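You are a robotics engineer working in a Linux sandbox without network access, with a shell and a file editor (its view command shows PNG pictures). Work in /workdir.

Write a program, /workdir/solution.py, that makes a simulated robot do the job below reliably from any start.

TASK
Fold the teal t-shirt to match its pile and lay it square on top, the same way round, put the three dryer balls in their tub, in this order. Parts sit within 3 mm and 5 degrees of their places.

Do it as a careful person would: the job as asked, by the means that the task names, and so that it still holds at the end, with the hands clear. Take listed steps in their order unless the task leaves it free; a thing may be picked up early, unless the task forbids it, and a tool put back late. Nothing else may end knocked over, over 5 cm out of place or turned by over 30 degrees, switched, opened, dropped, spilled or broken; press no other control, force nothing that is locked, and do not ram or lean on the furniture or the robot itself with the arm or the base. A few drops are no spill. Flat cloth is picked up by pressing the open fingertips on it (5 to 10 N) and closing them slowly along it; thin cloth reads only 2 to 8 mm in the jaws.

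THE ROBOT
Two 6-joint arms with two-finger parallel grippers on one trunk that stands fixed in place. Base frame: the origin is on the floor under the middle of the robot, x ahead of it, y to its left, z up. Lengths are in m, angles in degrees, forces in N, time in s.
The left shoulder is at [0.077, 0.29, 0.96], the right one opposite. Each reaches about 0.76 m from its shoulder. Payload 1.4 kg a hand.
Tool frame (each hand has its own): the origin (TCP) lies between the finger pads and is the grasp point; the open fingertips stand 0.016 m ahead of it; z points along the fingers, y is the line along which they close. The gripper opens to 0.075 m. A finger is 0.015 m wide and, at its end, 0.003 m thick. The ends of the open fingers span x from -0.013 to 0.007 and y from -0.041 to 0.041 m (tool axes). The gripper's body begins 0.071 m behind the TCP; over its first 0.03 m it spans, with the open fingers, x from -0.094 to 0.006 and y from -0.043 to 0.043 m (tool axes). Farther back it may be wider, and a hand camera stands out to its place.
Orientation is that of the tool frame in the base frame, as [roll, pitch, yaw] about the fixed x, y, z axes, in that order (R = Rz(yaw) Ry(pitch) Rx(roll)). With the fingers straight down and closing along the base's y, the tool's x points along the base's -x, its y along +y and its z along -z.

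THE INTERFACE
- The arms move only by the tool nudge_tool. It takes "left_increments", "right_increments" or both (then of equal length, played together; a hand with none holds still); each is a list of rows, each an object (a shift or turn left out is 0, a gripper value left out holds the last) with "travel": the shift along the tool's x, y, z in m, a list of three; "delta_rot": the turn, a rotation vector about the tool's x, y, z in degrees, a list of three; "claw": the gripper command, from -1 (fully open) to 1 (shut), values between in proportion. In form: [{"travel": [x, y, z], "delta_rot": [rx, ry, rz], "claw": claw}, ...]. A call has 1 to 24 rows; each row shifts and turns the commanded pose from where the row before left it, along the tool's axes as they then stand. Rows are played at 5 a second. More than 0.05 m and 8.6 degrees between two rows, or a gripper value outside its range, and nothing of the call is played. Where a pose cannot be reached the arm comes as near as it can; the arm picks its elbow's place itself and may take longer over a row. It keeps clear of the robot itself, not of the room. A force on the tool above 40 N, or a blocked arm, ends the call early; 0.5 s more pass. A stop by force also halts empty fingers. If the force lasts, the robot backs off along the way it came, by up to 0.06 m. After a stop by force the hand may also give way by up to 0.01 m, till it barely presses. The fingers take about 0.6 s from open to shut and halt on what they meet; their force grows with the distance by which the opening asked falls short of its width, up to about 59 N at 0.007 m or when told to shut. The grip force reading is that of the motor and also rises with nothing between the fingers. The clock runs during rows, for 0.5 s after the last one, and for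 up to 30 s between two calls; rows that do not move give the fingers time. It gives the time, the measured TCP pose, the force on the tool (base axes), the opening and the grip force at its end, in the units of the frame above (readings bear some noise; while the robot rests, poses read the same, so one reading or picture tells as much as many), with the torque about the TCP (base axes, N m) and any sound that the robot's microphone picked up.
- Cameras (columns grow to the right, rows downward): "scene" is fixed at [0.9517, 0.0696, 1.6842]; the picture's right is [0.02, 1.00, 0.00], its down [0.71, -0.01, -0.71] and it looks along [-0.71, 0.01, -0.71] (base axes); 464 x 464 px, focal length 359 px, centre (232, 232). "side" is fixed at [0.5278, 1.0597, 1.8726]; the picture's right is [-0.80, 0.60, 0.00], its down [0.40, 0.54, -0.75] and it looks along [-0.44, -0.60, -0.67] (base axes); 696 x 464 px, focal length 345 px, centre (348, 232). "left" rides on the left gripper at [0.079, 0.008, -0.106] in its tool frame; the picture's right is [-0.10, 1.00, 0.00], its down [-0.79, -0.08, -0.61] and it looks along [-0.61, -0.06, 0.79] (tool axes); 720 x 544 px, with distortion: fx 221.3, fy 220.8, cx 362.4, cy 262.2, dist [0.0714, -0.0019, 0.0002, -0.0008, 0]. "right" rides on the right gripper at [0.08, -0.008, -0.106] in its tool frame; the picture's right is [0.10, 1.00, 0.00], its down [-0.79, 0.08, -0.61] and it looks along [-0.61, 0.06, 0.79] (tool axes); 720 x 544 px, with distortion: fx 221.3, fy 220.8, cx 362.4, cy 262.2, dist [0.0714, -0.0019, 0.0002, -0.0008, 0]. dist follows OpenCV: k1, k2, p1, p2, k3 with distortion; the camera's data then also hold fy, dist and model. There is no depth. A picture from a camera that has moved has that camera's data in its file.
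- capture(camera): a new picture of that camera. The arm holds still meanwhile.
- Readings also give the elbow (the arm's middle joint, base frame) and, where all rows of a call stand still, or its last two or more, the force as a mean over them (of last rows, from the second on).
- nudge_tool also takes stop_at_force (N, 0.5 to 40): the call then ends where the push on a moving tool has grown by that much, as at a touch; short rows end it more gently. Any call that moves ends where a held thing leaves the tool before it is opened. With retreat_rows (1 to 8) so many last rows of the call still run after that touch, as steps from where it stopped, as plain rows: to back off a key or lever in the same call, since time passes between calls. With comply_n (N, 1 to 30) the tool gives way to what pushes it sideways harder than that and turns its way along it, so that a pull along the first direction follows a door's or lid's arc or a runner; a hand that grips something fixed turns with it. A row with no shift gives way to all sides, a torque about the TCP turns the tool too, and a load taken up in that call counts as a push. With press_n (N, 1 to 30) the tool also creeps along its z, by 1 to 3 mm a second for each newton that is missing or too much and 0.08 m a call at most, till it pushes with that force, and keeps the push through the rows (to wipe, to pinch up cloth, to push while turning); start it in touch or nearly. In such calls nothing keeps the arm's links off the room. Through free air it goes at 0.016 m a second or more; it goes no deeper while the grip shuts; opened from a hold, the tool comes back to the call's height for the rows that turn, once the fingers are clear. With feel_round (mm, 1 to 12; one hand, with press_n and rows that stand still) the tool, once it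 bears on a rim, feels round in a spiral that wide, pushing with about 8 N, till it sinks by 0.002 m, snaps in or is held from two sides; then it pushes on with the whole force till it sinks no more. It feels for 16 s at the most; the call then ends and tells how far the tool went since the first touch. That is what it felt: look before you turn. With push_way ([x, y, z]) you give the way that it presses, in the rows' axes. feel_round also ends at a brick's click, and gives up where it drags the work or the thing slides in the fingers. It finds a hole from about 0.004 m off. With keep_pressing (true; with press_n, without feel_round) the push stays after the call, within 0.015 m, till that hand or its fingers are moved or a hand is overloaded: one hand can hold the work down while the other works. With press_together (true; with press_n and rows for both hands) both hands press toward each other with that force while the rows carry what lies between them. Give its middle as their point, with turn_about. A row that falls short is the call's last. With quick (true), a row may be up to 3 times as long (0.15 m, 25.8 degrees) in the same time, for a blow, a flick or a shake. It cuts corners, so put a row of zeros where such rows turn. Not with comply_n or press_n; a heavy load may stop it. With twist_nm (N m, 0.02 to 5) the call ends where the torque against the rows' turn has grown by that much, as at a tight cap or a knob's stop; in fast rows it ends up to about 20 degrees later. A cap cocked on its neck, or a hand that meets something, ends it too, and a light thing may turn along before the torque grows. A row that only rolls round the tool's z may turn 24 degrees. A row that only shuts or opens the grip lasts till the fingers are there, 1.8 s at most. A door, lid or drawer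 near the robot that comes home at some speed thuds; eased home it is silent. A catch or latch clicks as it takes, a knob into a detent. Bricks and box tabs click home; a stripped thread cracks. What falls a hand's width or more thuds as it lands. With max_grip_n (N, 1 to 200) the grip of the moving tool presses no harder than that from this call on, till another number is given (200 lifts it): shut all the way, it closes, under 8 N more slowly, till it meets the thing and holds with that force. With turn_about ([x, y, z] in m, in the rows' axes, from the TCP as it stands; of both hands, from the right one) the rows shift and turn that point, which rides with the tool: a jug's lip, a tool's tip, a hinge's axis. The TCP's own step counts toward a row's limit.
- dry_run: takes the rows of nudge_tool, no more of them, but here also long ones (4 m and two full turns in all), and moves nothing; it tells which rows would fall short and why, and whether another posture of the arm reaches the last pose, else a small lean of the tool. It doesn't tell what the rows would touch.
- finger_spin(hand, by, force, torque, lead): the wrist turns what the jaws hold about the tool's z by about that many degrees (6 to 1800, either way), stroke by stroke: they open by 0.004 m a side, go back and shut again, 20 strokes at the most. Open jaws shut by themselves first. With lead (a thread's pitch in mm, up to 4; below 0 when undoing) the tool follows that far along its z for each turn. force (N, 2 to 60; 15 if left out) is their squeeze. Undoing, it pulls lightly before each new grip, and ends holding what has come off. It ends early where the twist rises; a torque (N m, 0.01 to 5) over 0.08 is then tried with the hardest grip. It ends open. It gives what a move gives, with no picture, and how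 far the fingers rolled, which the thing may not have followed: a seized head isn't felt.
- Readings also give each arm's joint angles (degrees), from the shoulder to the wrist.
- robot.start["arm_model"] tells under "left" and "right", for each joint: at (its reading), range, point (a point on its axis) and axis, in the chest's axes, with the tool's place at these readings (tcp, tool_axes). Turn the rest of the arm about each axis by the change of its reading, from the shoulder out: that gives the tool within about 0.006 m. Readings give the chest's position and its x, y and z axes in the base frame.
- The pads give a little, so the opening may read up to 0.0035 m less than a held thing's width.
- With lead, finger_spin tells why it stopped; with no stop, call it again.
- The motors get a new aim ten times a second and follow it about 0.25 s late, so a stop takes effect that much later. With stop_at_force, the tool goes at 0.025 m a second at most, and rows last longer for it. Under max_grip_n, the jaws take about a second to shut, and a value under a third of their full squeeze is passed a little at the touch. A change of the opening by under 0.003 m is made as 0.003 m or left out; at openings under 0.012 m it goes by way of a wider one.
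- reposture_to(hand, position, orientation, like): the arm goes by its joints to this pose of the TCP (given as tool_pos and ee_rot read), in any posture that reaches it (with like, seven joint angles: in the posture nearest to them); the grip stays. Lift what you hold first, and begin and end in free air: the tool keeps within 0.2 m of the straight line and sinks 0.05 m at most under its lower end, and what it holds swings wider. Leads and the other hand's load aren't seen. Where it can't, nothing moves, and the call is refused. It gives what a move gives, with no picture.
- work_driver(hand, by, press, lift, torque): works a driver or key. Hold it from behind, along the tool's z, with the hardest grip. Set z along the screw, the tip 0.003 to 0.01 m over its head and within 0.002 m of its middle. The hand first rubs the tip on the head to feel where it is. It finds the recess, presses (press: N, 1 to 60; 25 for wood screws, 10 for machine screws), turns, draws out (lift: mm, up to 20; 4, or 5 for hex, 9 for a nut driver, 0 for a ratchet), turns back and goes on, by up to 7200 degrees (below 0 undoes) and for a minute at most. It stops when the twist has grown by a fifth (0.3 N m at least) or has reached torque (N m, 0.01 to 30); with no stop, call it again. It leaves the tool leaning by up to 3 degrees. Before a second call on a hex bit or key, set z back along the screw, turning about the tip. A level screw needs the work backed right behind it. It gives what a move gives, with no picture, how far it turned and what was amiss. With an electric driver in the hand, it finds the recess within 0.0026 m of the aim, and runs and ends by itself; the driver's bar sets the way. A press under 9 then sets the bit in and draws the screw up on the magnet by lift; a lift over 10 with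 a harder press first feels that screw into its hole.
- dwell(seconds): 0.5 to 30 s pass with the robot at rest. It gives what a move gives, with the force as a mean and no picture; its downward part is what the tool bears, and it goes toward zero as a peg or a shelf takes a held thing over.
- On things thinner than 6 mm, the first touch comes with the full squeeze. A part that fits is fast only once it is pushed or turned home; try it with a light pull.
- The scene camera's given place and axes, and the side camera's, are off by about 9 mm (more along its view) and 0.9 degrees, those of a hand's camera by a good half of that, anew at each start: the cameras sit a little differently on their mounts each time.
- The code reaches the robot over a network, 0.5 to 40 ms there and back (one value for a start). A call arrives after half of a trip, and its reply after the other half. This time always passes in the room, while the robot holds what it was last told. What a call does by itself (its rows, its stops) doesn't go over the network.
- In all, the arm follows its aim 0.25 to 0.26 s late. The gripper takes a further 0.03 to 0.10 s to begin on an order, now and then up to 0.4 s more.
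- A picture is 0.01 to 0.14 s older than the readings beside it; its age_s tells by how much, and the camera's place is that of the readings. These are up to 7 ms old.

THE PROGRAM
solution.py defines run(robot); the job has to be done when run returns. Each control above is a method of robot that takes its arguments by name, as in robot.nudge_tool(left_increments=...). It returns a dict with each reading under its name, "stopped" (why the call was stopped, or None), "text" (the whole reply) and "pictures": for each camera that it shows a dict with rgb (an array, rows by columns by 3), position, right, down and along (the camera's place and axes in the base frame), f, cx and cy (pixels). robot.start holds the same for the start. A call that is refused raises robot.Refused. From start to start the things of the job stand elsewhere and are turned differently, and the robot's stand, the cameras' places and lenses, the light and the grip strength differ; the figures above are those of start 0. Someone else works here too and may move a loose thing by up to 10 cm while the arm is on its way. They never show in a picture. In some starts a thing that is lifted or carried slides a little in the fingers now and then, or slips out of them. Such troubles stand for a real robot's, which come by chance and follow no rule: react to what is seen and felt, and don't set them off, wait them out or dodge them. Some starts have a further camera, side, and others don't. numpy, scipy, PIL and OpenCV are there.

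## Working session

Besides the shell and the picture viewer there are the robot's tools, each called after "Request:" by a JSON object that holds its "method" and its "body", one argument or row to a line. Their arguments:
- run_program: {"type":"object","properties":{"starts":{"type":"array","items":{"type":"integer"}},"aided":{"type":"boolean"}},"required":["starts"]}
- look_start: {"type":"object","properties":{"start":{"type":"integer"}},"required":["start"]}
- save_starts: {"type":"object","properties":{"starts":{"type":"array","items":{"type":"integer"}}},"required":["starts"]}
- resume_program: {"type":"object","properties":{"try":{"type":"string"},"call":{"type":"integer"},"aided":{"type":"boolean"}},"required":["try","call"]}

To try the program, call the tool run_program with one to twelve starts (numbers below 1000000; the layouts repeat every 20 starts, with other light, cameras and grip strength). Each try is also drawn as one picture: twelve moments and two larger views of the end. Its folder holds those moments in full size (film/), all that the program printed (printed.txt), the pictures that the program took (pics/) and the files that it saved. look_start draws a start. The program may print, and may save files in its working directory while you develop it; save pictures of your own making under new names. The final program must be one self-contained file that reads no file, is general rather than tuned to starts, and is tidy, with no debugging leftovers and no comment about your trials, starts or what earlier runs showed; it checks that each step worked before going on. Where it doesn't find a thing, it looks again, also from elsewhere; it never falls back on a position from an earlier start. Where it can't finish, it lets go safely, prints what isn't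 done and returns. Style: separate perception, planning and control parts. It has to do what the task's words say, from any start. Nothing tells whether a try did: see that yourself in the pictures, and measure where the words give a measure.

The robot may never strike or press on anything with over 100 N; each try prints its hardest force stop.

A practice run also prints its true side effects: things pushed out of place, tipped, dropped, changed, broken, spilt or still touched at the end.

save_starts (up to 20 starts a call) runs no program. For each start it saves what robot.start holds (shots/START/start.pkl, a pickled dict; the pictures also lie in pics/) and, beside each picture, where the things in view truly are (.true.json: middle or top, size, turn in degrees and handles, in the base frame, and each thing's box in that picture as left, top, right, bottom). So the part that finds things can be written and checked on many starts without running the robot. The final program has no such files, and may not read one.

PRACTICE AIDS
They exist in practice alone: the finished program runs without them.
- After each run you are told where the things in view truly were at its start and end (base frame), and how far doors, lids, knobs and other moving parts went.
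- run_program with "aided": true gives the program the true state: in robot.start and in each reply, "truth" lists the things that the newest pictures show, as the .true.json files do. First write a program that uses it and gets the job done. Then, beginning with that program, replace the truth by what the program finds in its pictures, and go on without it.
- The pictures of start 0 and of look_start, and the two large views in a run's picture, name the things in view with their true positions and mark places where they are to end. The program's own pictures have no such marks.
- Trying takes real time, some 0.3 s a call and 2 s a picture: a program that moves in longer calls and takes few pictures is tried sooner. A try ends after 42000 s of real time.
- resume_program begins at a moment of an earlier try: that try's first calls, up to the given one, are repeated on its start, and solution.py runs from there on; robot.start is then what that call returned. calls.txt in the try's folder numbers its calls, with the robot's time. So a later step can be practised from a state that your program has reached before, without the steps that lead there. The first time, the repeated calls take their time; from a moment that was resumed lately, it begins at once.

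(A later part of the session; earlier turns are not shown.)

View /workdir/view/a.png

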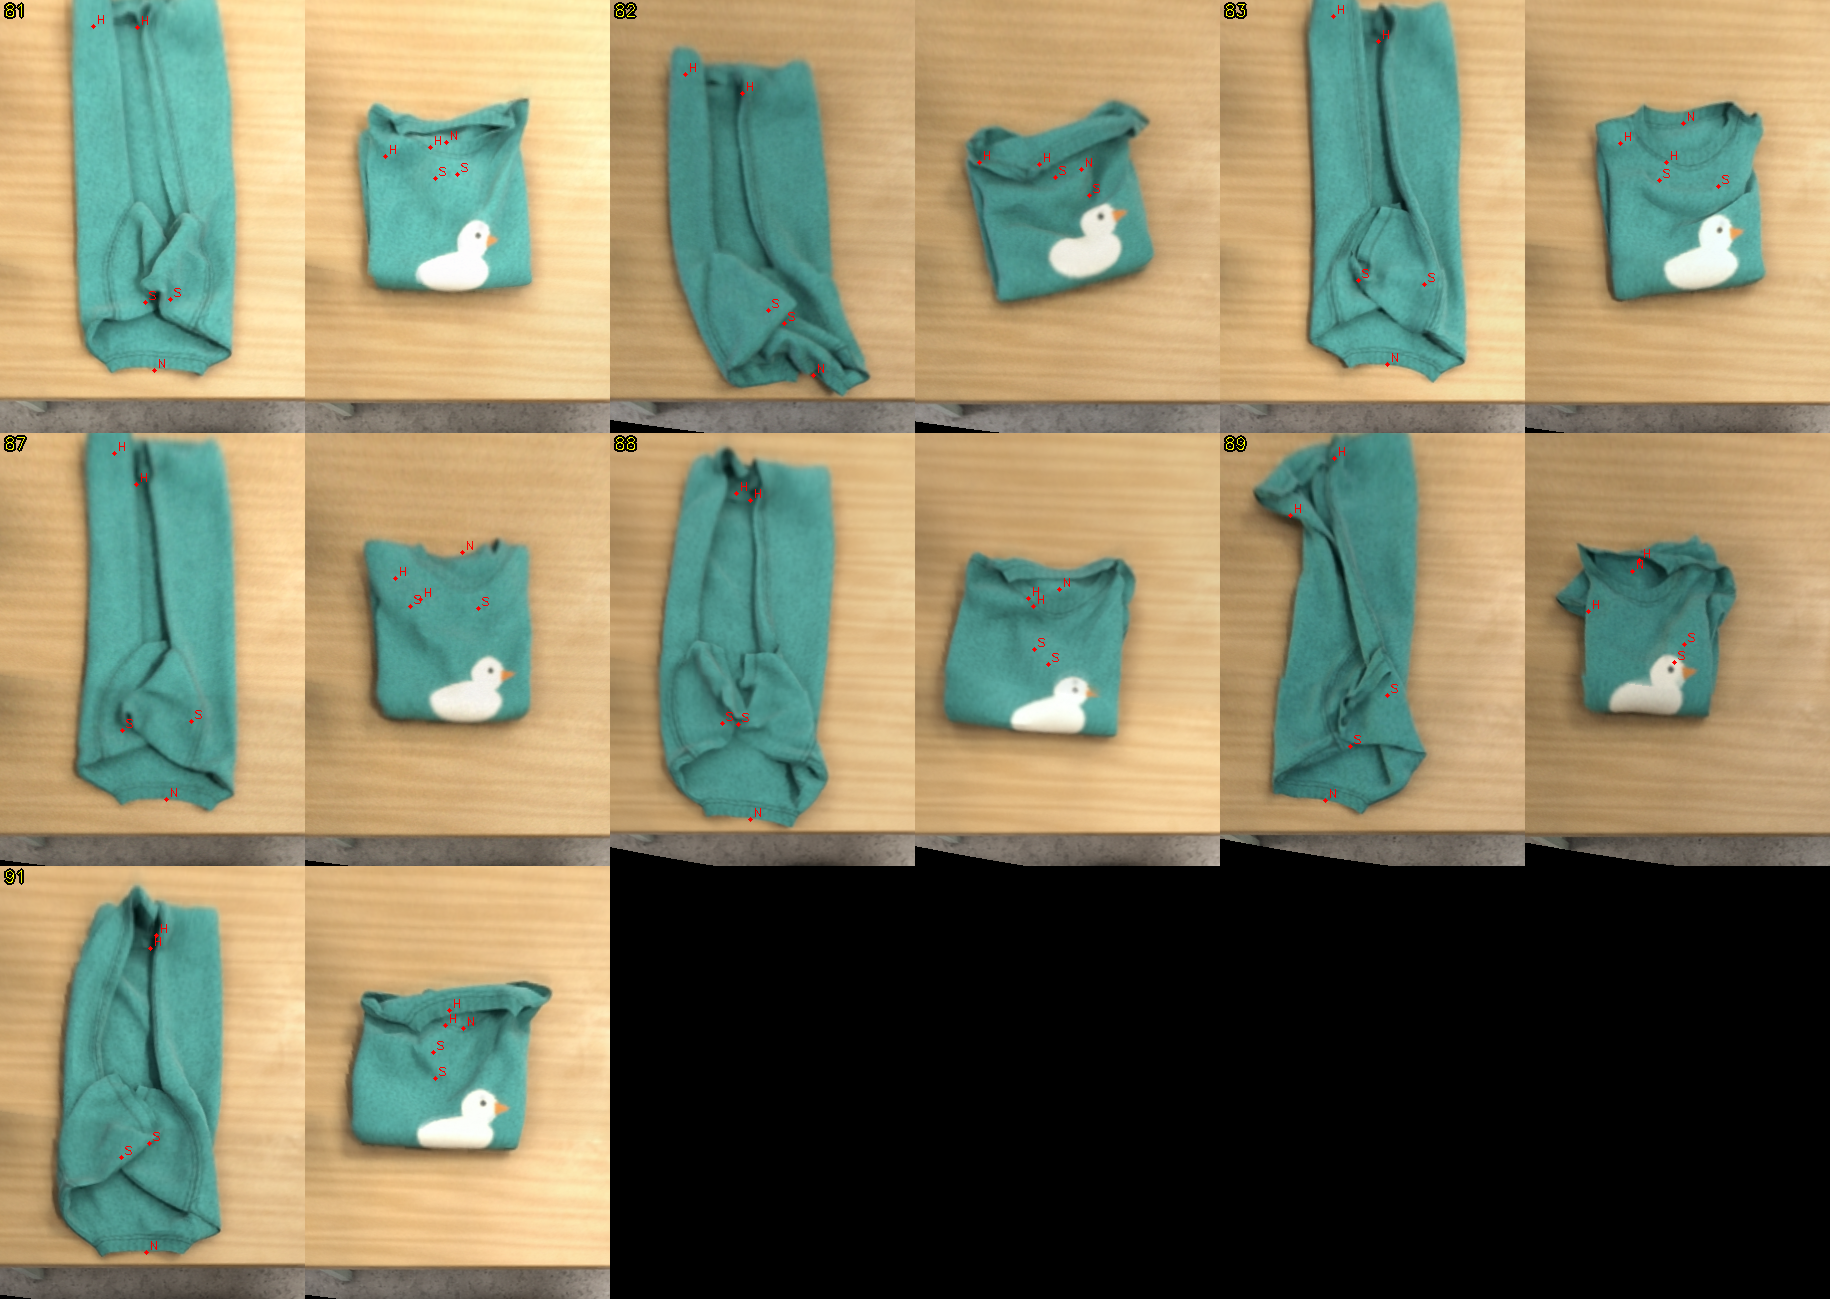

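```bash
cd /workdir && for n in 81 83 87 88 91; do echo "--- $n"; sed -n '/== fold_across/,/== stack/p' runs/020_start$n/notes.txt | cut -c1-420 | grep -vE "body|== "; done
```

```text
--- 81
225 t=198   strip Box([0.501, 0.209] hd -177.8 L 0.484 W 0.194) match 0.93
225 t=198   box Box([0.501, 0.209] hd -177.8 L 0.484 W 0.194) match 0.93 length 0.475
231 t=203   closer [0.274, 0.28] [-6.0, -0.0] slant -2.4 lean 24
232 t=203   closer [0.27, 0.124] [-4.0, -0.0] slant -2.0 lean 25
233 t=205   pressed [('left', 13.1, [0.001, -0.001, 0.006], 0.744), ('right', 8.1, [0.009, 0.014, 0.024], 0.743)]
234 t=207   held {'left': [0.294, 0.277], 'right': [0.289, 0.141]} [(0.0025, 25, -83), (0.0032, 28, 90)] ([[685, 283, 756], [682, 228, 755], [340, 222, 758], [343, 191, 749], [266, 214, 742]], 0.785)
236 t=208   carried [[[0.284, 0.284, 0.786], [0.29, 0.121, 0.786]]] at [[0.284, 0.283, 0.784], [0.289, 0.125, 0.785]] [0.0025, 0.0032] ([[678, 285, 757], [677, 230, 755], [332, 222, 763], [335, 191, 750], [278, 212, 783]], 0.8)
238 t=209   carried [[[0.283, 0.29, 0.786], [0.29, 0.115, 0.786]]] at [[0.284, 0.288, 0.784], [0.29, 0.119, 0.785]] [0.0025, 0.0032] ([[677, 285, 757], [676, 231, 755], [332, 223, 766], [334, 192, 752], [279, 212, 782]], 0.799)
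240 t=210   carried [[[0.283, 0.296, 0.786], [0.29, 0.109, 0.786]]] at [[0.284, 0.291, 0.786], [0.292, 0.118, 0.787]] [0.0025, 0.0032] ([[676, 286, 757], [674, 231, 755], [331, 224, 768], [333, 194, 753], [280, 213, 784]], 0.801)
240 t=210   took [[0.291, 0.203], [0.287, 0.203], 0.178] span 0.173
244 t=215   carried [[[0.182, 0.288, 0.891], [0.188, 0.11, 0.891]], [[0.227, 0.29, 0.826], [0.233, 0.111, 0.826]], [[0.55, 0.302, 0.771], [0.557, 0.124, 0.771]]] at [[0.549, 0.298, 0.775], [0.552, 0.131, 0.773]] [0.0025, 0.0032] ([[525, 301, 750], [538, 243, 751], [499, 237, 757], [504, 208, 769], [540, 222, 777]], 0.789)
249 t=223   let go ([[525, 300, 752], [536, 244, 752], [498, 238, 758], [502, 210, 771], [542, 224, 771]], 0.798)
--- 83
232 t=207   strip Box([0.497, 0.193] hd -177.5 L 0.486 W 0.184) match 0.90
232 t=207   box Box([0.497, 0.193] hd -177.5 L 0.486 W 0.184) match 0.90 length 0.480
238 t=213   closer [0.286, 0.27] [-2.0, -0.0] slant -0.5 lean 22
239 t=213   closer [0.264, 0.106] [-3.0, -0.0] slant -0.3 lean 22
240 t=215   pressed [('left', 9.2, [0.002, 0.0, 0.006], 0.744), ('right', 9.6, [0.01, 0.015, 0.025], 0.745)]
241 t=220   held {'left': [0.307, 0.268], 'right': [0.286, 0.127]} [(0.0033, 25, -83), (0.005, 29, 90)] ([[700, 259, 750], [669, 203, 753], [368, 230, 766], [363, 146, 761], [276, 197, 746]], 0.782)
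243 t=222   carried [[[0.29, 0.274, 0.786], [0.298, 0.103, 0.786]]] at [[0.291, 0.272, 0.784], [0.302, 0.108, 0.786]] [0.003, 0.0033] ([[689, 262, 751], [658, 207, 753], [355, 232, 776], [351, 151, 759], [288, 188, 795]], 0.806)
245 t=223   carried [[[0.29, 0.28, 0.786], [0.298, 0.097, 0.786]]] at [[0.291, 0.277, 0.784], [0.301, 0.102, 0.786]] [0.003, 0.0033] ([[688, 263, 751], [658, 208, 753], [355, 233, 777], [349, 152, 759], [288, 189, 794]], 0.806)
247 t=223   carried [[[0.29, 0.286, 0.786], [0.298, 0.091, 0.786]]] at [[0.289, 0.281, 0.785], [0.302, 0.101, 0.787]] [0.003, 0.0033] ([[686, 263, 752], [655, 208, 753], [351, 234, 778], [346, 155, 758], [288, 190, 795]], 0.808)
247 t=223   took [[0.297, 0.189], [0.294, 0.189], 0.186] span 0.181
251 t=228   carried [[[0.181, 0.277, 0.89], [0.189, 0.091, 0.89]], [[0.226, 0.279, 0.825], [0.234, 0.093, 0.825]], [[0.532, 0.292, 0.77], [0.54, 0.107, 0.77]]] at [[0.53, 0.288, 0.772], [0.539, 0.112, 0.775]] [0.003, 0.0033] ([[540, 281, 746], [518, 224, 751], [495, 232, 745], [488, 160, 755], [523, 199, 786]], 0.798)
256 t=232   let go ([[541, 281, 747], [518, 224, 751], [495, 233, 745], [487, 159, 756], [566, 202, 771]], 0.796)
--- 87
222 t=194   strip Box([0.495, 0.202] hd -179.2 L 0.475 W 0.187) match 0.90
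222 t=194   box Box([0.495, 0.202] hd -179.2 L 0.475 W 0.187) match 0.90 length 0.470
228 t=200   closer [0.284, 0.286] [-2.0, -0.0] slant -0.1 lean 23
229 t=200   closer [0.262, 0.122] [-4.0, -0.0] slant 1.3 lean 23
231 t=203   pressed [('left', 9.4, [0.003, 0.0, 0.008], 0.743), ('right', 9.5, [0.008, 0.019, 0.03], 0.749)]
232 t=204   held {'left': [0.305, 0.283], 'right': [0.28, 0.144]} [(0.0018, 24, -83), (0.002, 30, 89)] ([[694, 257, 750], [655, 230, 753], [348, 250, 765], [357, 165, 762], [262, 200, 742]], 0.781)
234 t=206   carried [[[0.288, 0.29, 0.785], [0.291, 0.118, 0.785]]] at [[0.289, 0.289, 0.783], [0.293, 0.122, 0.785]] [0.0018, 0.002] ([[682, 262, 750], [644, 235, 753], [335, 246, 784], [345, 166, 760], [265, 180, 781]], 0.796)
236 t=207   carried [[[0.288, 0.296, 0.785], [0.291, 0.112, 0.785]]] at [[0.288, 0.294, 0.784], [0.291, 0.114, 0.783]] [0.0018, 0.002] ([[681, 263, 750], [642, 235, 753], [331, 249, 784], [342, 167, 758], [274, 179, 790]], 0.801)
238 t=207   carried [[[0.288, 0.302, 0.785], [0.291, 0.106, 0.785]]] at [[0.288, 0.301, 0.785], [0.291, 0.112, 0.785]] [0.0018, 0.002] ([[679, 264, 750], [641, 236, 753], [329, 254, 783], [337, 171, 758], [276, 181, 792]], 0.805)
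238 t=207   took [[0.292, 0.204], [0.29, 0.204], 0.201] span 0.189
242 t=212   carried [[[0.182, 0.303, 0.89], [0.184, 0.102, 0.89]], [[0.227, 0.304, 0.825], [0.229, 0.103, 0.825]], [[0.552, 0.308, 0.77], [0.554, 0.107, 0.77]]] at [[0.552, 0.307, 0.775], [0.552, 0.114, 0.776]] [0.0018, 0.002] ([[538, 285, 747], [512, 255, 751], [507, 265, 758], [501, 182, 756], [539, 186, 788]], 0.798)
247 t=216   let go ([[539, 287, 749], [512, 256, 752], [504, 269, 759], [501, 184, 757], [570, 204, 747]], 0.787)
--- 88
243 t=209   strip Box([0.466, 0.23] hd 177.5 L 0.453 W 0.202) match 0.91
243 t=209   box Box([0.466, 0.23] hd 177.5 L 0.453 W 0.202) match 0.91 length 0.448
249 t=214   closer [0.278, 0.314] [-10.0, 0.0] slant 2.9 lean 25
250 t=214   closer [0.256, 0.15] [-5.0, 0.0] slant -1.0 lean 23
252 t=217   pressed [('left', 12.6, [0.001, -0.001, 0.006], 0.742), ('right', 9.1, [0.007, 0.017, 0.028], 0.745)]
253 t=223   held {'left': [0.296, 0.312], 'right': [0.277, 0.167]} [(0.0031, 24, -90), (0.0036, 29, 82)] ([[642, 240, 763], [636, 226, 759], [353, 262, 754], [352, 239, 757], [258, 233, 744]], 0.784)
255 t=224   carried [[[0.282, 0.318, 0.785], [0.275, 0.145, 0.785]]] at [[0.282, 0.317, 0.784], [0.273, 0.147, 0.784]] [0.003, 0.0034] ([[636, 239, 761], [631, 227, 759], [346, 265, 757], [343, 242, 758], [265, 227, 782]], 0.796)
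257 t=225   carried [[[0.282, 0.324, 0.785], [0.274, 0.139, 0.785]]] at [[0.28, 0.322, 0.783], [0.272, 0.141, 0.782]] [0.003, 0.0034] ([[634, 240, 761], [629, 228, 759], [343, 264, 758], [341, 241, 760], [266, 226, 781]], 0.795)
259 t=225   carried [[[0.283, 0.33, 0.785], [0.274, 0.133, 0.785]]] at [[0.281, 0.326, 0.784], [0.273, 0.138, 0.784]] [0.003, 0.0034] ([[633, 240, 761], [628, 228, 759], [341, 263, 758], [340, 240, 761], [268, 226, 780]], 0.796)
259 t=225   took [[0.286, 0.231], [0.278, 0.232], 0.202] span 0.189
263 t=230   carried [[[0.191, 0.336, 0.89], [0.183, 0.135, 0.89]], [[0.236, 0.334, 0.845], [0.228, 0.133, 0.845]], [[0.533, 0.321, 0.77], [0.525, 0.12, 0.77]]] at [[0.529, 0.319, 0.772], [0.521, 0.128, 0.777]] [0.003, 0.0032] ([[512, 261, 756], [505, 253, 758], [451, 251, 755], [432, 234, 756], [513, 218, 777]], 0.791)
268 t=233   let go ([[514, 259, 758], [504, 253, 758], [450, 251, 754], [431, 234, 756], [525, 220, 774]], 0.793)
--- 91
232 t=203   strip Box([0.461, 0.222] hd 177.0 L 0.445 W 0.194) match 0.91
232 t=203   box Box([0.461, 0.222] hd 177.0 L 0.445 W 0.194) match 0.91 length 0.440
238 t=209   closer [0.27, 0.312] [-6.0, 0.0] slant 0.9 lean 25
239 t=209   closer [0.258, 0.144] [-11.0, 1.0] slant 1.5 lean 21
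240 t=211   pressed [('left', 8.2, [0.002, 0.001, 0.005], 0.742), ('right', 10.7, [0.007, 0.018, 0.033], 0.75)]
245 t=220   closer [0.27, 0.312] [-10.0, 1.0] slant -0.3 lean 26
246 t=222   pressed [('left', 7.4, [0.002, 0.001, 0.005], 0.742)]
247 t=224   held {'left': [0.291, 0.31], 'right': [0.28, 0.163]} [(0.0026, 24, -90), (0.004, 29, 82)] ([[634, 205, 782], [618, 212, 758], [351, 253, 753], [366, 221, 756], [248, 222, 746]], 0.797)
249 t=225   carried [[[0.279, 0.316, 0.785], [0.27, 0.14, 0.785]]] at [[0.277, 0.314, 0.783], [0.268, 0.142, 0.784]] [0.0026, 0.004] ([[633, 205, 782], [618, 212, 757], [342, 250, 755], [356, 220, 755], [259, 214, 778]], 0.799)
251 t=226   carried [[[0.279, 0.322, 0.785], [0.269, 0.134, 0.785]]] at [[0.277, 0.319, 0.785], [0.268, 0.137, 0.784]] [0.0026, 0.004] ([[632, 205, 782], [617, 212, 757], [340, 251, 755], [352, 222, 755], [260, 214, 779]], 0.801)
253 t=227   carried [[[0.28, 0.328, 0.785], [0.269, 0.128, 0.785]]] at [[0.277, 0.324, 0.785], [0.268, 0.135, 0.785]] [0.0026, 0.004] ([[632, 205, 781], [617, 212, 757], [339, 251, 756], [350, 223, 756], [261, 215, 779]], 0.801)
253 t=227   took [[0.285, 0.227], [0.274, 0.228], 0.205] span 0.189
257 t=232   carried [[[0.191, 0.335, 0.89], [0.18, 0.13, 0.89]], [[0.236, 0.333, 0.825], [0.225, 0.127, 0.825]], [[0.541, 0.316, 0.77], [0.53, 0.111, 0.77]]] at [[0.538, 0.312, 0.773], [0.524, 0.122, 0.776]] [0.0026, 0.004] ([[541, 220, 777], [521, 225, 754], [489, 240, 760], [456, 237, 750], [512, 205, 776]], 0.793)
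262 t=235   let go ([[540, 220, 779], [521, 225, 755], [488, 240, 760], [455, 237, 749], [517, 203, 785]], 0.802)
```

```bash
cd /workdir && python tools/fixed.py 020 scene 8 81 82 83 87 88 89 91; for n in 81 82 83 87 88 89 91; do ls runs/020_start$n/pics | grep -c side; done
```

```text
30
34
30
34
32
30
30
```

View /workdir/view/a.png

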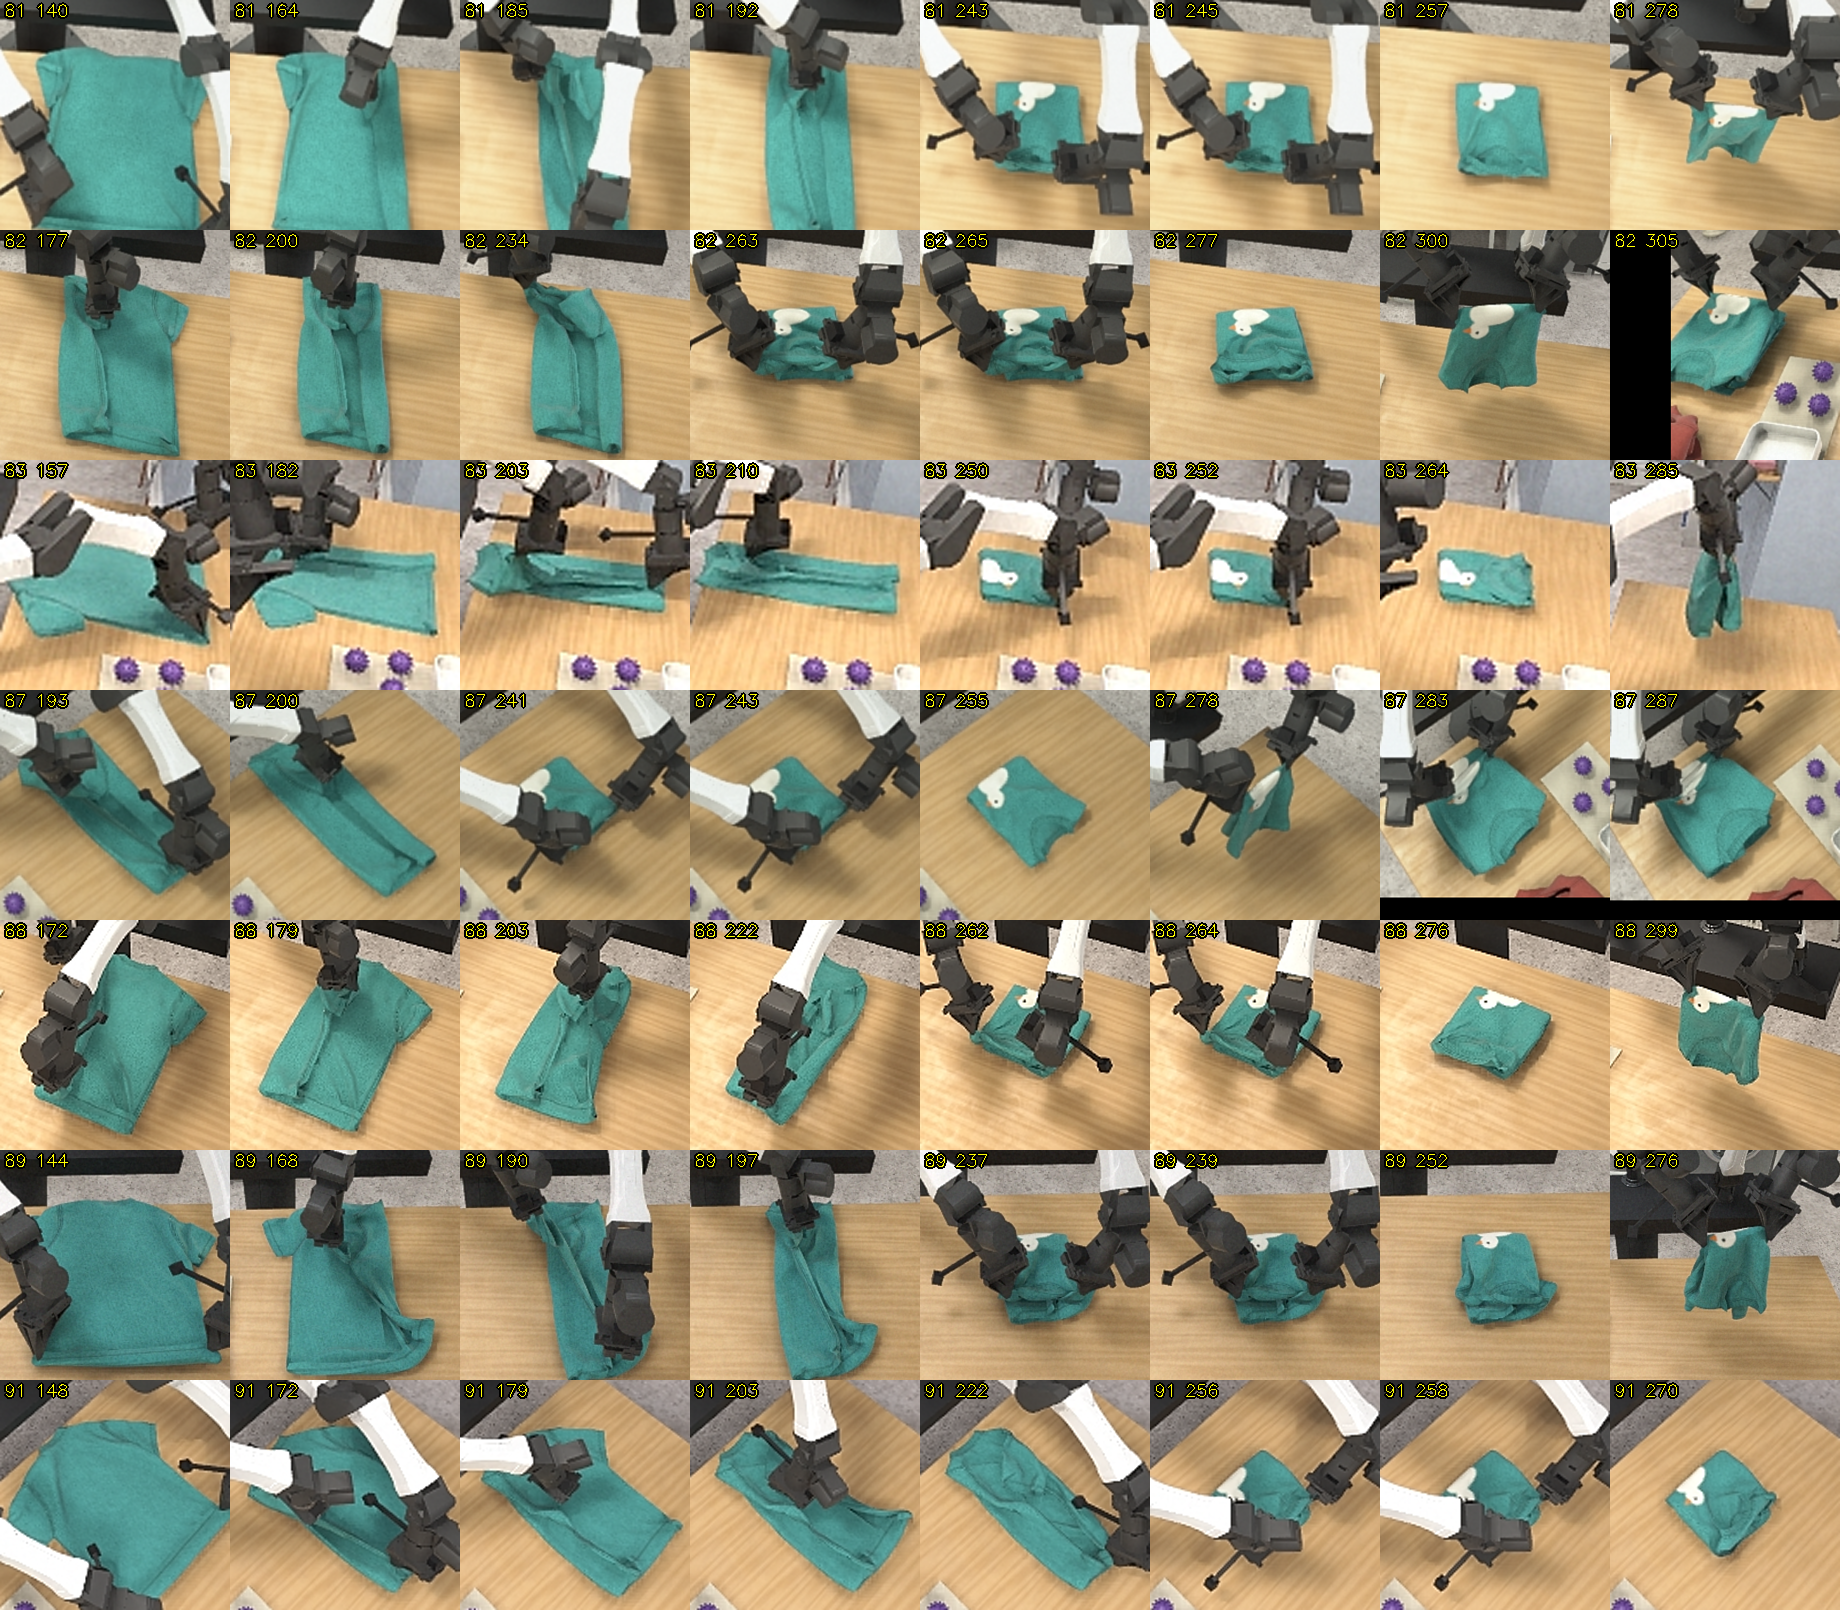

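```bash
cd /workdir && python - <<'E'
import cv2,numpy as np
im=cv2.imread('runs/020_start81/film.png'); print(im.shape)
im=cv2.imread('runs/020_start81/film/11_258s.png'); print(im.shape)
import glob
ims=[cv2.imread(sorted(glob.glob(f'runs/020_start{n}/film/*.png'))[-1]) for n in (81,82,87,88,89,83)]
h=max(i.shape[0] for i in ims); w=max(i.shape[1] for i in ims)
ims=[cv2.copyMakeBorder(i,0,h-i.shape[0],0,w-i.shape[1],0) for i in ims]
cv2.imwrite('view/a.png',np.vstack([np.hstack(ims[:3]),np.hstack(ims[3:])]))
E
for n in 81 82 87 88; do echo "--- $n"; sed -n '/== stack/,$p' runs/020_start$n/notes.txt | cut -c1-400 ; head -3 runs/020_start$n/notes.txt | cut -c1-400; done
```

```text
(1000, 1280, 3)
(400, 640, 3)
--- 81
249 t=223 == stack min 91 ([[525, 300, 752], [536, 244, 752], [498, 238, 758], [502, 210, 771], [542, 224, 771]], 0.798)
258 t=229   pile Box([0.389, -0.367] hd -2.7 L 0.223 W 0.198)
264 t=234   box Box([0.475, 0.225] hd 0.0 L 0.225 W 0.204) match 0.92 length 0.224
270 t=239   closer [0.364, 0.308] [-8.0, -0.0] slant -2.5 lean 24
271 t=239   closer [0.364, 0.136] [0.0, 0.0] slant -2.2 lean 27
272 t=241   pressed [('left', 11.5, [0.004, 0.0, 0.013], 0.747), ('right', 6.8, [0.013, 0.018, 0.03], 0.744)]
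273 t=246   held {'left': [0.394, 0.303], 'right': [0.386, 0.151]} [(0.0072, 26, -83), (0.0072, 32, 83)] ([[526, 301, 752], [535, 245, 753], [497, 241, 758], [499, 213, 771], [572, 223, 766]], 0.793)
275 t=248   carried [[[0.386, 0.312, 0.786], [0.386, 0.132, 0.786]]] at [[0.384, 0.306, 0.783], [0.388, 0.14, 0.786]] [0.0072, 0.0072] ([[521, 300, 751], [530, 244, 752], [491, 239, 758], [495, 210, 771], [565, 223, 769]], 0.815)
275 t=248   took [[0.39, 0.222], [0.386, 0.222], 0.171] span 0.166
279 t=250   carried [[[0.493, 0.307, 0.912], [0.493, 0.137, 0.912]], [[0.45, 0.307, 1.059], [0.45, 0.137, 1.059]]] at [[0.448, 0.303, 1.059], [0.447, 0.141, 1.054]] [0.0072, 0.0072] ([[442, 271, 845], [426, 222, 863], [435, 230, 933], [453, 210, 938], [465, 209, 870]], 1.09)
282 t=258 LATE
0 t=0 variant {'LEAST_MATCH': 0.68, 'SIZE_TOLERANCE': 0.09, 'FIRST': -1, 'ROLL_HEIGHT': 0.065, 'SWEEP': 0.0, 'FOLD_BITE': 0.04}
18 t=14 [0.741, 0.22, 0.594, -0.062, [0.619, -0.148]] Box([0.389, -0.367] hd -2.7 L 0.224 W 0.198) 0.7749 Box([0.666, -0.155] hd 0.0 L 0.138 W 0.138) [{'name': 'folded teal t-shirt', 'centre': [0.4, -0.377, 0.75], 'size': [0.215, 0.244, 0.021], 'yaw': -93.0, 'tilt': 0, 'foot_top_z': [0.738, 0.762]}]
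18 t=14 == open_up min 1 ([[408, 287, 742], [438, 243, 742], [427, 111, 741], [357, 233, 745], [414, 190, 803]], 0.86)
--- 82
269 t=241 == stack min 97 ([[517, 320, 750], [515, 245, 757], [476, 182, 749], [499, 225, 772], [509, 193, 791]], 0.815)
278 t=248   pile Box([0.41, -0.382] hd -7.4 L 0.227 W 0.205)
284 t=252   box Box([0.469, 0.218] hd 11.0 L 0.211 W 0.210) match 0.92 length 0.212
290 t=257   closer [0.348, 0.284] [-2.0, -0.0] slant 2.7 lean 24
291 t=257   closer [0.39, 0.114] [-0.0, -0.0] slant 0.6 lean 24
292 t=259   pressed [('left', 9.4, [0.002, -0.0, 0.01], 0.744), ('right', 10.7, [0.009, 0.013, 0.035], 0.749)]
293 t=260   held {'left': [0.367, 0.284], 'right': [0.398, 0.123]} [(0.0056, 25, -75), (0.0044, 30, -263)] ([[514, 322, 750], [514, 246, 757], [474, 182, 750], [498, 226, 772], [516, 193, 793]], 0.818)
295 t=262   carried [[[0.365, 0.291, 0.785], [0.4, 0.112, 0.785]]] at [[0.365, 0.288, 0.784], [0.4, 0.117, 0.787]] [0.0052, 0.0044] ([[510, 320, 750], [508, 244, 757], [469, 180, 750], [492, 224, 772], [510, 190, 792]], 0.817)
297 t=263   carried [[[0.364, 0.297, 0.785], [0.401, 0.106, 0.785]]] at [[0.364, 0.291, 0.784], [0.399, 0.114, 0.782]] [0.0052, 0.0044] ([[510, 320, 750], [508, 245, 757], [468, 180, 750], [492, 224, 772], [509, 191, 792]], 0.817)
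297 t=263   took [[0.383, 0.202], [0.382, 0.202], 0.186] span 0.181
301 t=265   carried [[[0.463, 0.312, 0.901], [0.499, 0.13, 0.901]], [[0.424, 0.304, 1.048], [0.459, 0.122, 1.048]]] at [[0.423, 0.299, 1.047], [0.46, 0.124, 1.043]] [0.0052, 0.0041] ([[422, 291, 858], [435, 203, 839], [443, 177, 925], [438, 219, 904], [467, 197, 835]], 1.072)
306 t=273   carried [[[0.375, -0.284, 1.058], [0.351, -0.468, 1.058]], [[0.536, -0.305, 1.008], [0.512, -0.489, 1.008]], [[0.356, -0.281, 0.826], [0.332, -0.465, 0.826]]] at [[0.359, -0.282, 0.831], [0.334, -0.464, 0.826]] [0.0052, 0.0041] ([[533, -334, 785], [524, -426, 788], [473, -407, 793], [489, -370, 793], [546, -401, 778]], 0.855)
308 t=274   carried [[[0.333, -0.279, 0.794], [0.309, -0.463, 0.799]]] at [[0.339, -0.282, 0.802], [0.313, -0.465, 0.8]] [0.0052, 0.0041] ([[525, -329, 787], [517, -427, 791], [465, -408, 791], [480, -368, 793], [539, -401, 787]], 0.829)
308 t=274 LATE
0 t=0 variant {'LEAST_MATCH': 0.68, 'SIZE_TOLERANCE': 0.09, 'FIRST': 1, 'ROLL_HEIGHT': 0.085, 'SWEEP': 0.025, 'FOLD_BITE': 0.03}
16 t=13 [0.74, 0.22, 0.592, -0.058, [0.623, -0.143]] Box([0.41, -0.383] hd -7.8 L 0.226 W 0.204) 0.7764 Box([0.675, -0.15] hd 0.0 L 0.140 W 0.140) [{'name': 'folded teal t-shirt', 'centre': [0.42, -0.397, 0.75], 'size': [0.215, 0.244, 0.021], 'yaw': -100.0, 'tilt': 0, 'foot_top_z': [0.738, 0.762]}]
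16 t=13 == open_up min 1 ([[408, 287, 742], [438, 243, 742], [427, 111, 741], [357, 233, 745], [414, 190, 803]], 0.86)
--- 87
247 t=216 == stack min 91 ([[539, 287, 749], [512, 256, 752], [504, 269, 759], [501, 184, 757], [570, 204, 747]], 0.787)
256 t=223   pile Box([0.382, -0.386] hd 2.6 L 0.227 W 0.203)
262 t=227   box Box([0.474, 0.218] hd 1.0 L 0.217 W 0.198) match 0.93 length 0.218
268 t=232   closer [0.368, 0.294] [-2.0, -0.0] slant -0.2 lean 23
269 t=232   closer [0.368, 0.132] [-4.0, -0.0] slant 0.8 lean 26
270 t=234   pressed [('left', 10.3, [0.004, -0.001, 0.013], 0.745), ('right', 9.8, [0.011, 0.018, 0.031], 0.746)]
271 t=235   held {'left': [0.392, 0.291], 'right': [0.383, 0.143]} [(0.0068, 25, -83), (0.0052, 31, 90)] ([[539, 287, 749], [512, 255, 753], [504, 269, 759], [498, 184, 756], [567, 200, 748]], 0.787)
273 t=236   carried [[[0.383, 0.298, 0.785], [0.386, 0.128, 0.785]]] at [[0.382, 0.296, 0.784], [0.383, 0.137, 0.782]] [0.0068, 0.005] ([[531, 288, 749], [503, 257, 752], [495, 271, 759], [490, 185, 757], [559, 202, 746]], 0.812)
275 t=237   carried [[[0.383, 0.304, 0.785], [0.386, 0.122, 0.785]]] at [[0.384, 0.299, 0.785], [0.385, 0.135, 0.787]] [0.0068, 0.005] ([[531, 288, 749], [503, 257, 752], [495, 271, 759], [490, 185, 757], [559, 203, 746]], 0.814)
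275 t=237   took [[0.388, 0.213], [0.385, 0.213], 0.168] span 0.163
279 t=239   carried [[[0.487, 0.299, 0.906], [0.49, 0.131, 0.906]], [[0.446, 0.299, 1.054], [0.449, 0.13, 1.054]]] at [[0.442, 0.294, 1.05], [0.448, 0.134, 1.05]] [0.0068, 0.005] ([[429, 274, 865], [412, 248, 901], [437, 267, 928], [453, 187, 927], [450, 206, 858]], 1.079)
284 t=247   carried [[[0.332, -0.307, 1.064], [0.34, -0.476, 1.064]], [[0.509, -0.299, 1.014], [0.517, -0.468, 1.014]], [[0.312, -0.308, 0.826], [0.32, -0.477, 0.826]]] at [[0.318, -0.312, 0.832], [0.32, -0.472, 0.823]] [0.0064, 0.0048] ([[510, -318, 794], [521, -381, 770], [454, -327, 803], [446, -399, 800], [511, -368, 800]], 0.854)
286 t=248   carried [[[0.289, -0.31, 0.792], [0.297, -0.478, 0.801]]] at [[0.299, -0.316, 0.804], [0.3, -0.474, 0.8]] [0.0064, 0.0048] ([[501, -320, 798], [516, -384, 781], [446, -330, 802], [435, -402, 802], [500, -373, 805]], 0.829)
289 t=254 LATE
0 t=0 variant {'LEAST_MATCH': 0.68, 'SIZE_TOLERANCE': 0.09, 'FIRST': -1, 'ROLL_HEIGHT': 0.065, 'SWEEP': 0.025, 'FOLD_BITE': 0.03}
16 t=12 [0.74, 0.218, 0.594, -0.06, [0.621, -0.145]] Box([0.382, -0.388] hd 4.2 L 0.227 W 0.201) 0.7761 Box([0.67, -0.153] hd 0.0 L 0.138 W 0.138) [{'name': 'folded teal t-shirt', 'centre': [0.399, -0.389, 0.75], 'size': [0.215, 0.244, 0.021], 'yaw': -88.0, 'tilt': 0, 'foot_top_z': [0.738, 0.762]}]
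16 t=12 == open_up min 1 ([[502, 195, 742], [426, 177, 741], [404, 298, 741], [482, 127, 743], [330, 253, 741]], 0.867)
--- 88
268 t=233 == stack min 97 ([[514, 259, 758], [504, 253, 758], [450, 251, 754], [431, 234, 756], [525, 220, 774]], 0.793)
277 t=239   pile Box([0.371, -0.382] hd -1.1 L 0.223 W 0.201)
283 t=244   box Box([0.459, 0.246] hd -7.0 L 0.212 W 0.216) match 0.93 length 0.215
289 t=249   closer [0.364, 0.354] [-10.0, 1.0] slant 2.4 lean 22
290 t=249   closer [0.346, 0.168] [-4.0, 1.0] slant -0.6 lean 25
291 t=251   pressed [('left', 11.1, [0.003, -0.0, 0.012], 0.744), ('right', 8.6, [0.012, 0.019, 0.035], 0.748)]
292 t=252   held {'left': [0.383, 0.352], 'right': [0.363, 0.177]} [(0.0057, 21, -90), (0.0053, 32, 82)] ([[514, 259, 757], [505, 256, 757], [449, 254, 753], [431, 238, 756], [559, 224, 762]], 0.788)
294 t=253   carried [[[0.377, 0.356, 0.785], [0.353, 0.163, 0.785]]] at [[0.374, 0.351, 0.782], [0.356, 0.168, 0.783]] [0.0056, 0.0052] ([[511, 254, 757], [501, 251, 757], [443, 250, 753], [424, 234, 755], [556, 218, 755]], 0.809)
296 t=254   carried [[[0.378, 0.362, 0.785], [0.353, 0.157, 0.785]]] at [[0.373, 0.355, 0.783], [0.356, 0.166, 0.788]] [0.0056, 0.0052] ([[508, 252, 757], [498, 250, 757], [440, 250, 753], [422, 233, 756], [554, 217, 754]], 0.811)
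296 t=254   took [[0.372, 0.259], [0.365, 0.26], 0.194] span 0.189
300 t=256   carried [[[0.479, 0.344, 0.903], [0.455, 0.151, 0.903]], [[0.438, 0.349, 1.052], [0.415, 0.156, 1.052]]] at [[0.435, 0.342, 1.049], [0.412, 0.159, 1.046]] [0.0056, 0.0052] ([[426, 288, 832], [402, 249, 831], [424, 256, 936], [419, 263, 939], [460, 231, 854]], 1.077)
303 t=265 LATE
0 t=0 variant {'LEAST_MATCH': 0.68, 'SIZE_TOLERANCE': 0.09, 'FIRST': 1, 'ROLL_HEIGHT': 0.085, 'SWEEP': 0.0, 'FOLD_BITE': 0.03}
17 t=13 [0.74, 0.222, 0.596, -0.06, [0.617, -0.145]] Box([0.371, -0.381] hd -0.5 L 0.225 W 0.200) 0.7769 Box([0.67, -0.151] hd 0.0 L 0.138 W 0.138) [{'name': 'folded teal t-shirt', 'centre': [0.382, -0.388, 0.75], 'size': [0.215, 0.244, 0.021], 'yaw': -92.0, 'tilt': 0, 'foot_top_z': [0.738, 0.762]}]
17 t=13 == open_up min 1 ([[502, 195, 742], [426, 177, 741], [404, 298, 741], [482, 127, 743], [330, 253, 741]], 0.867)
```

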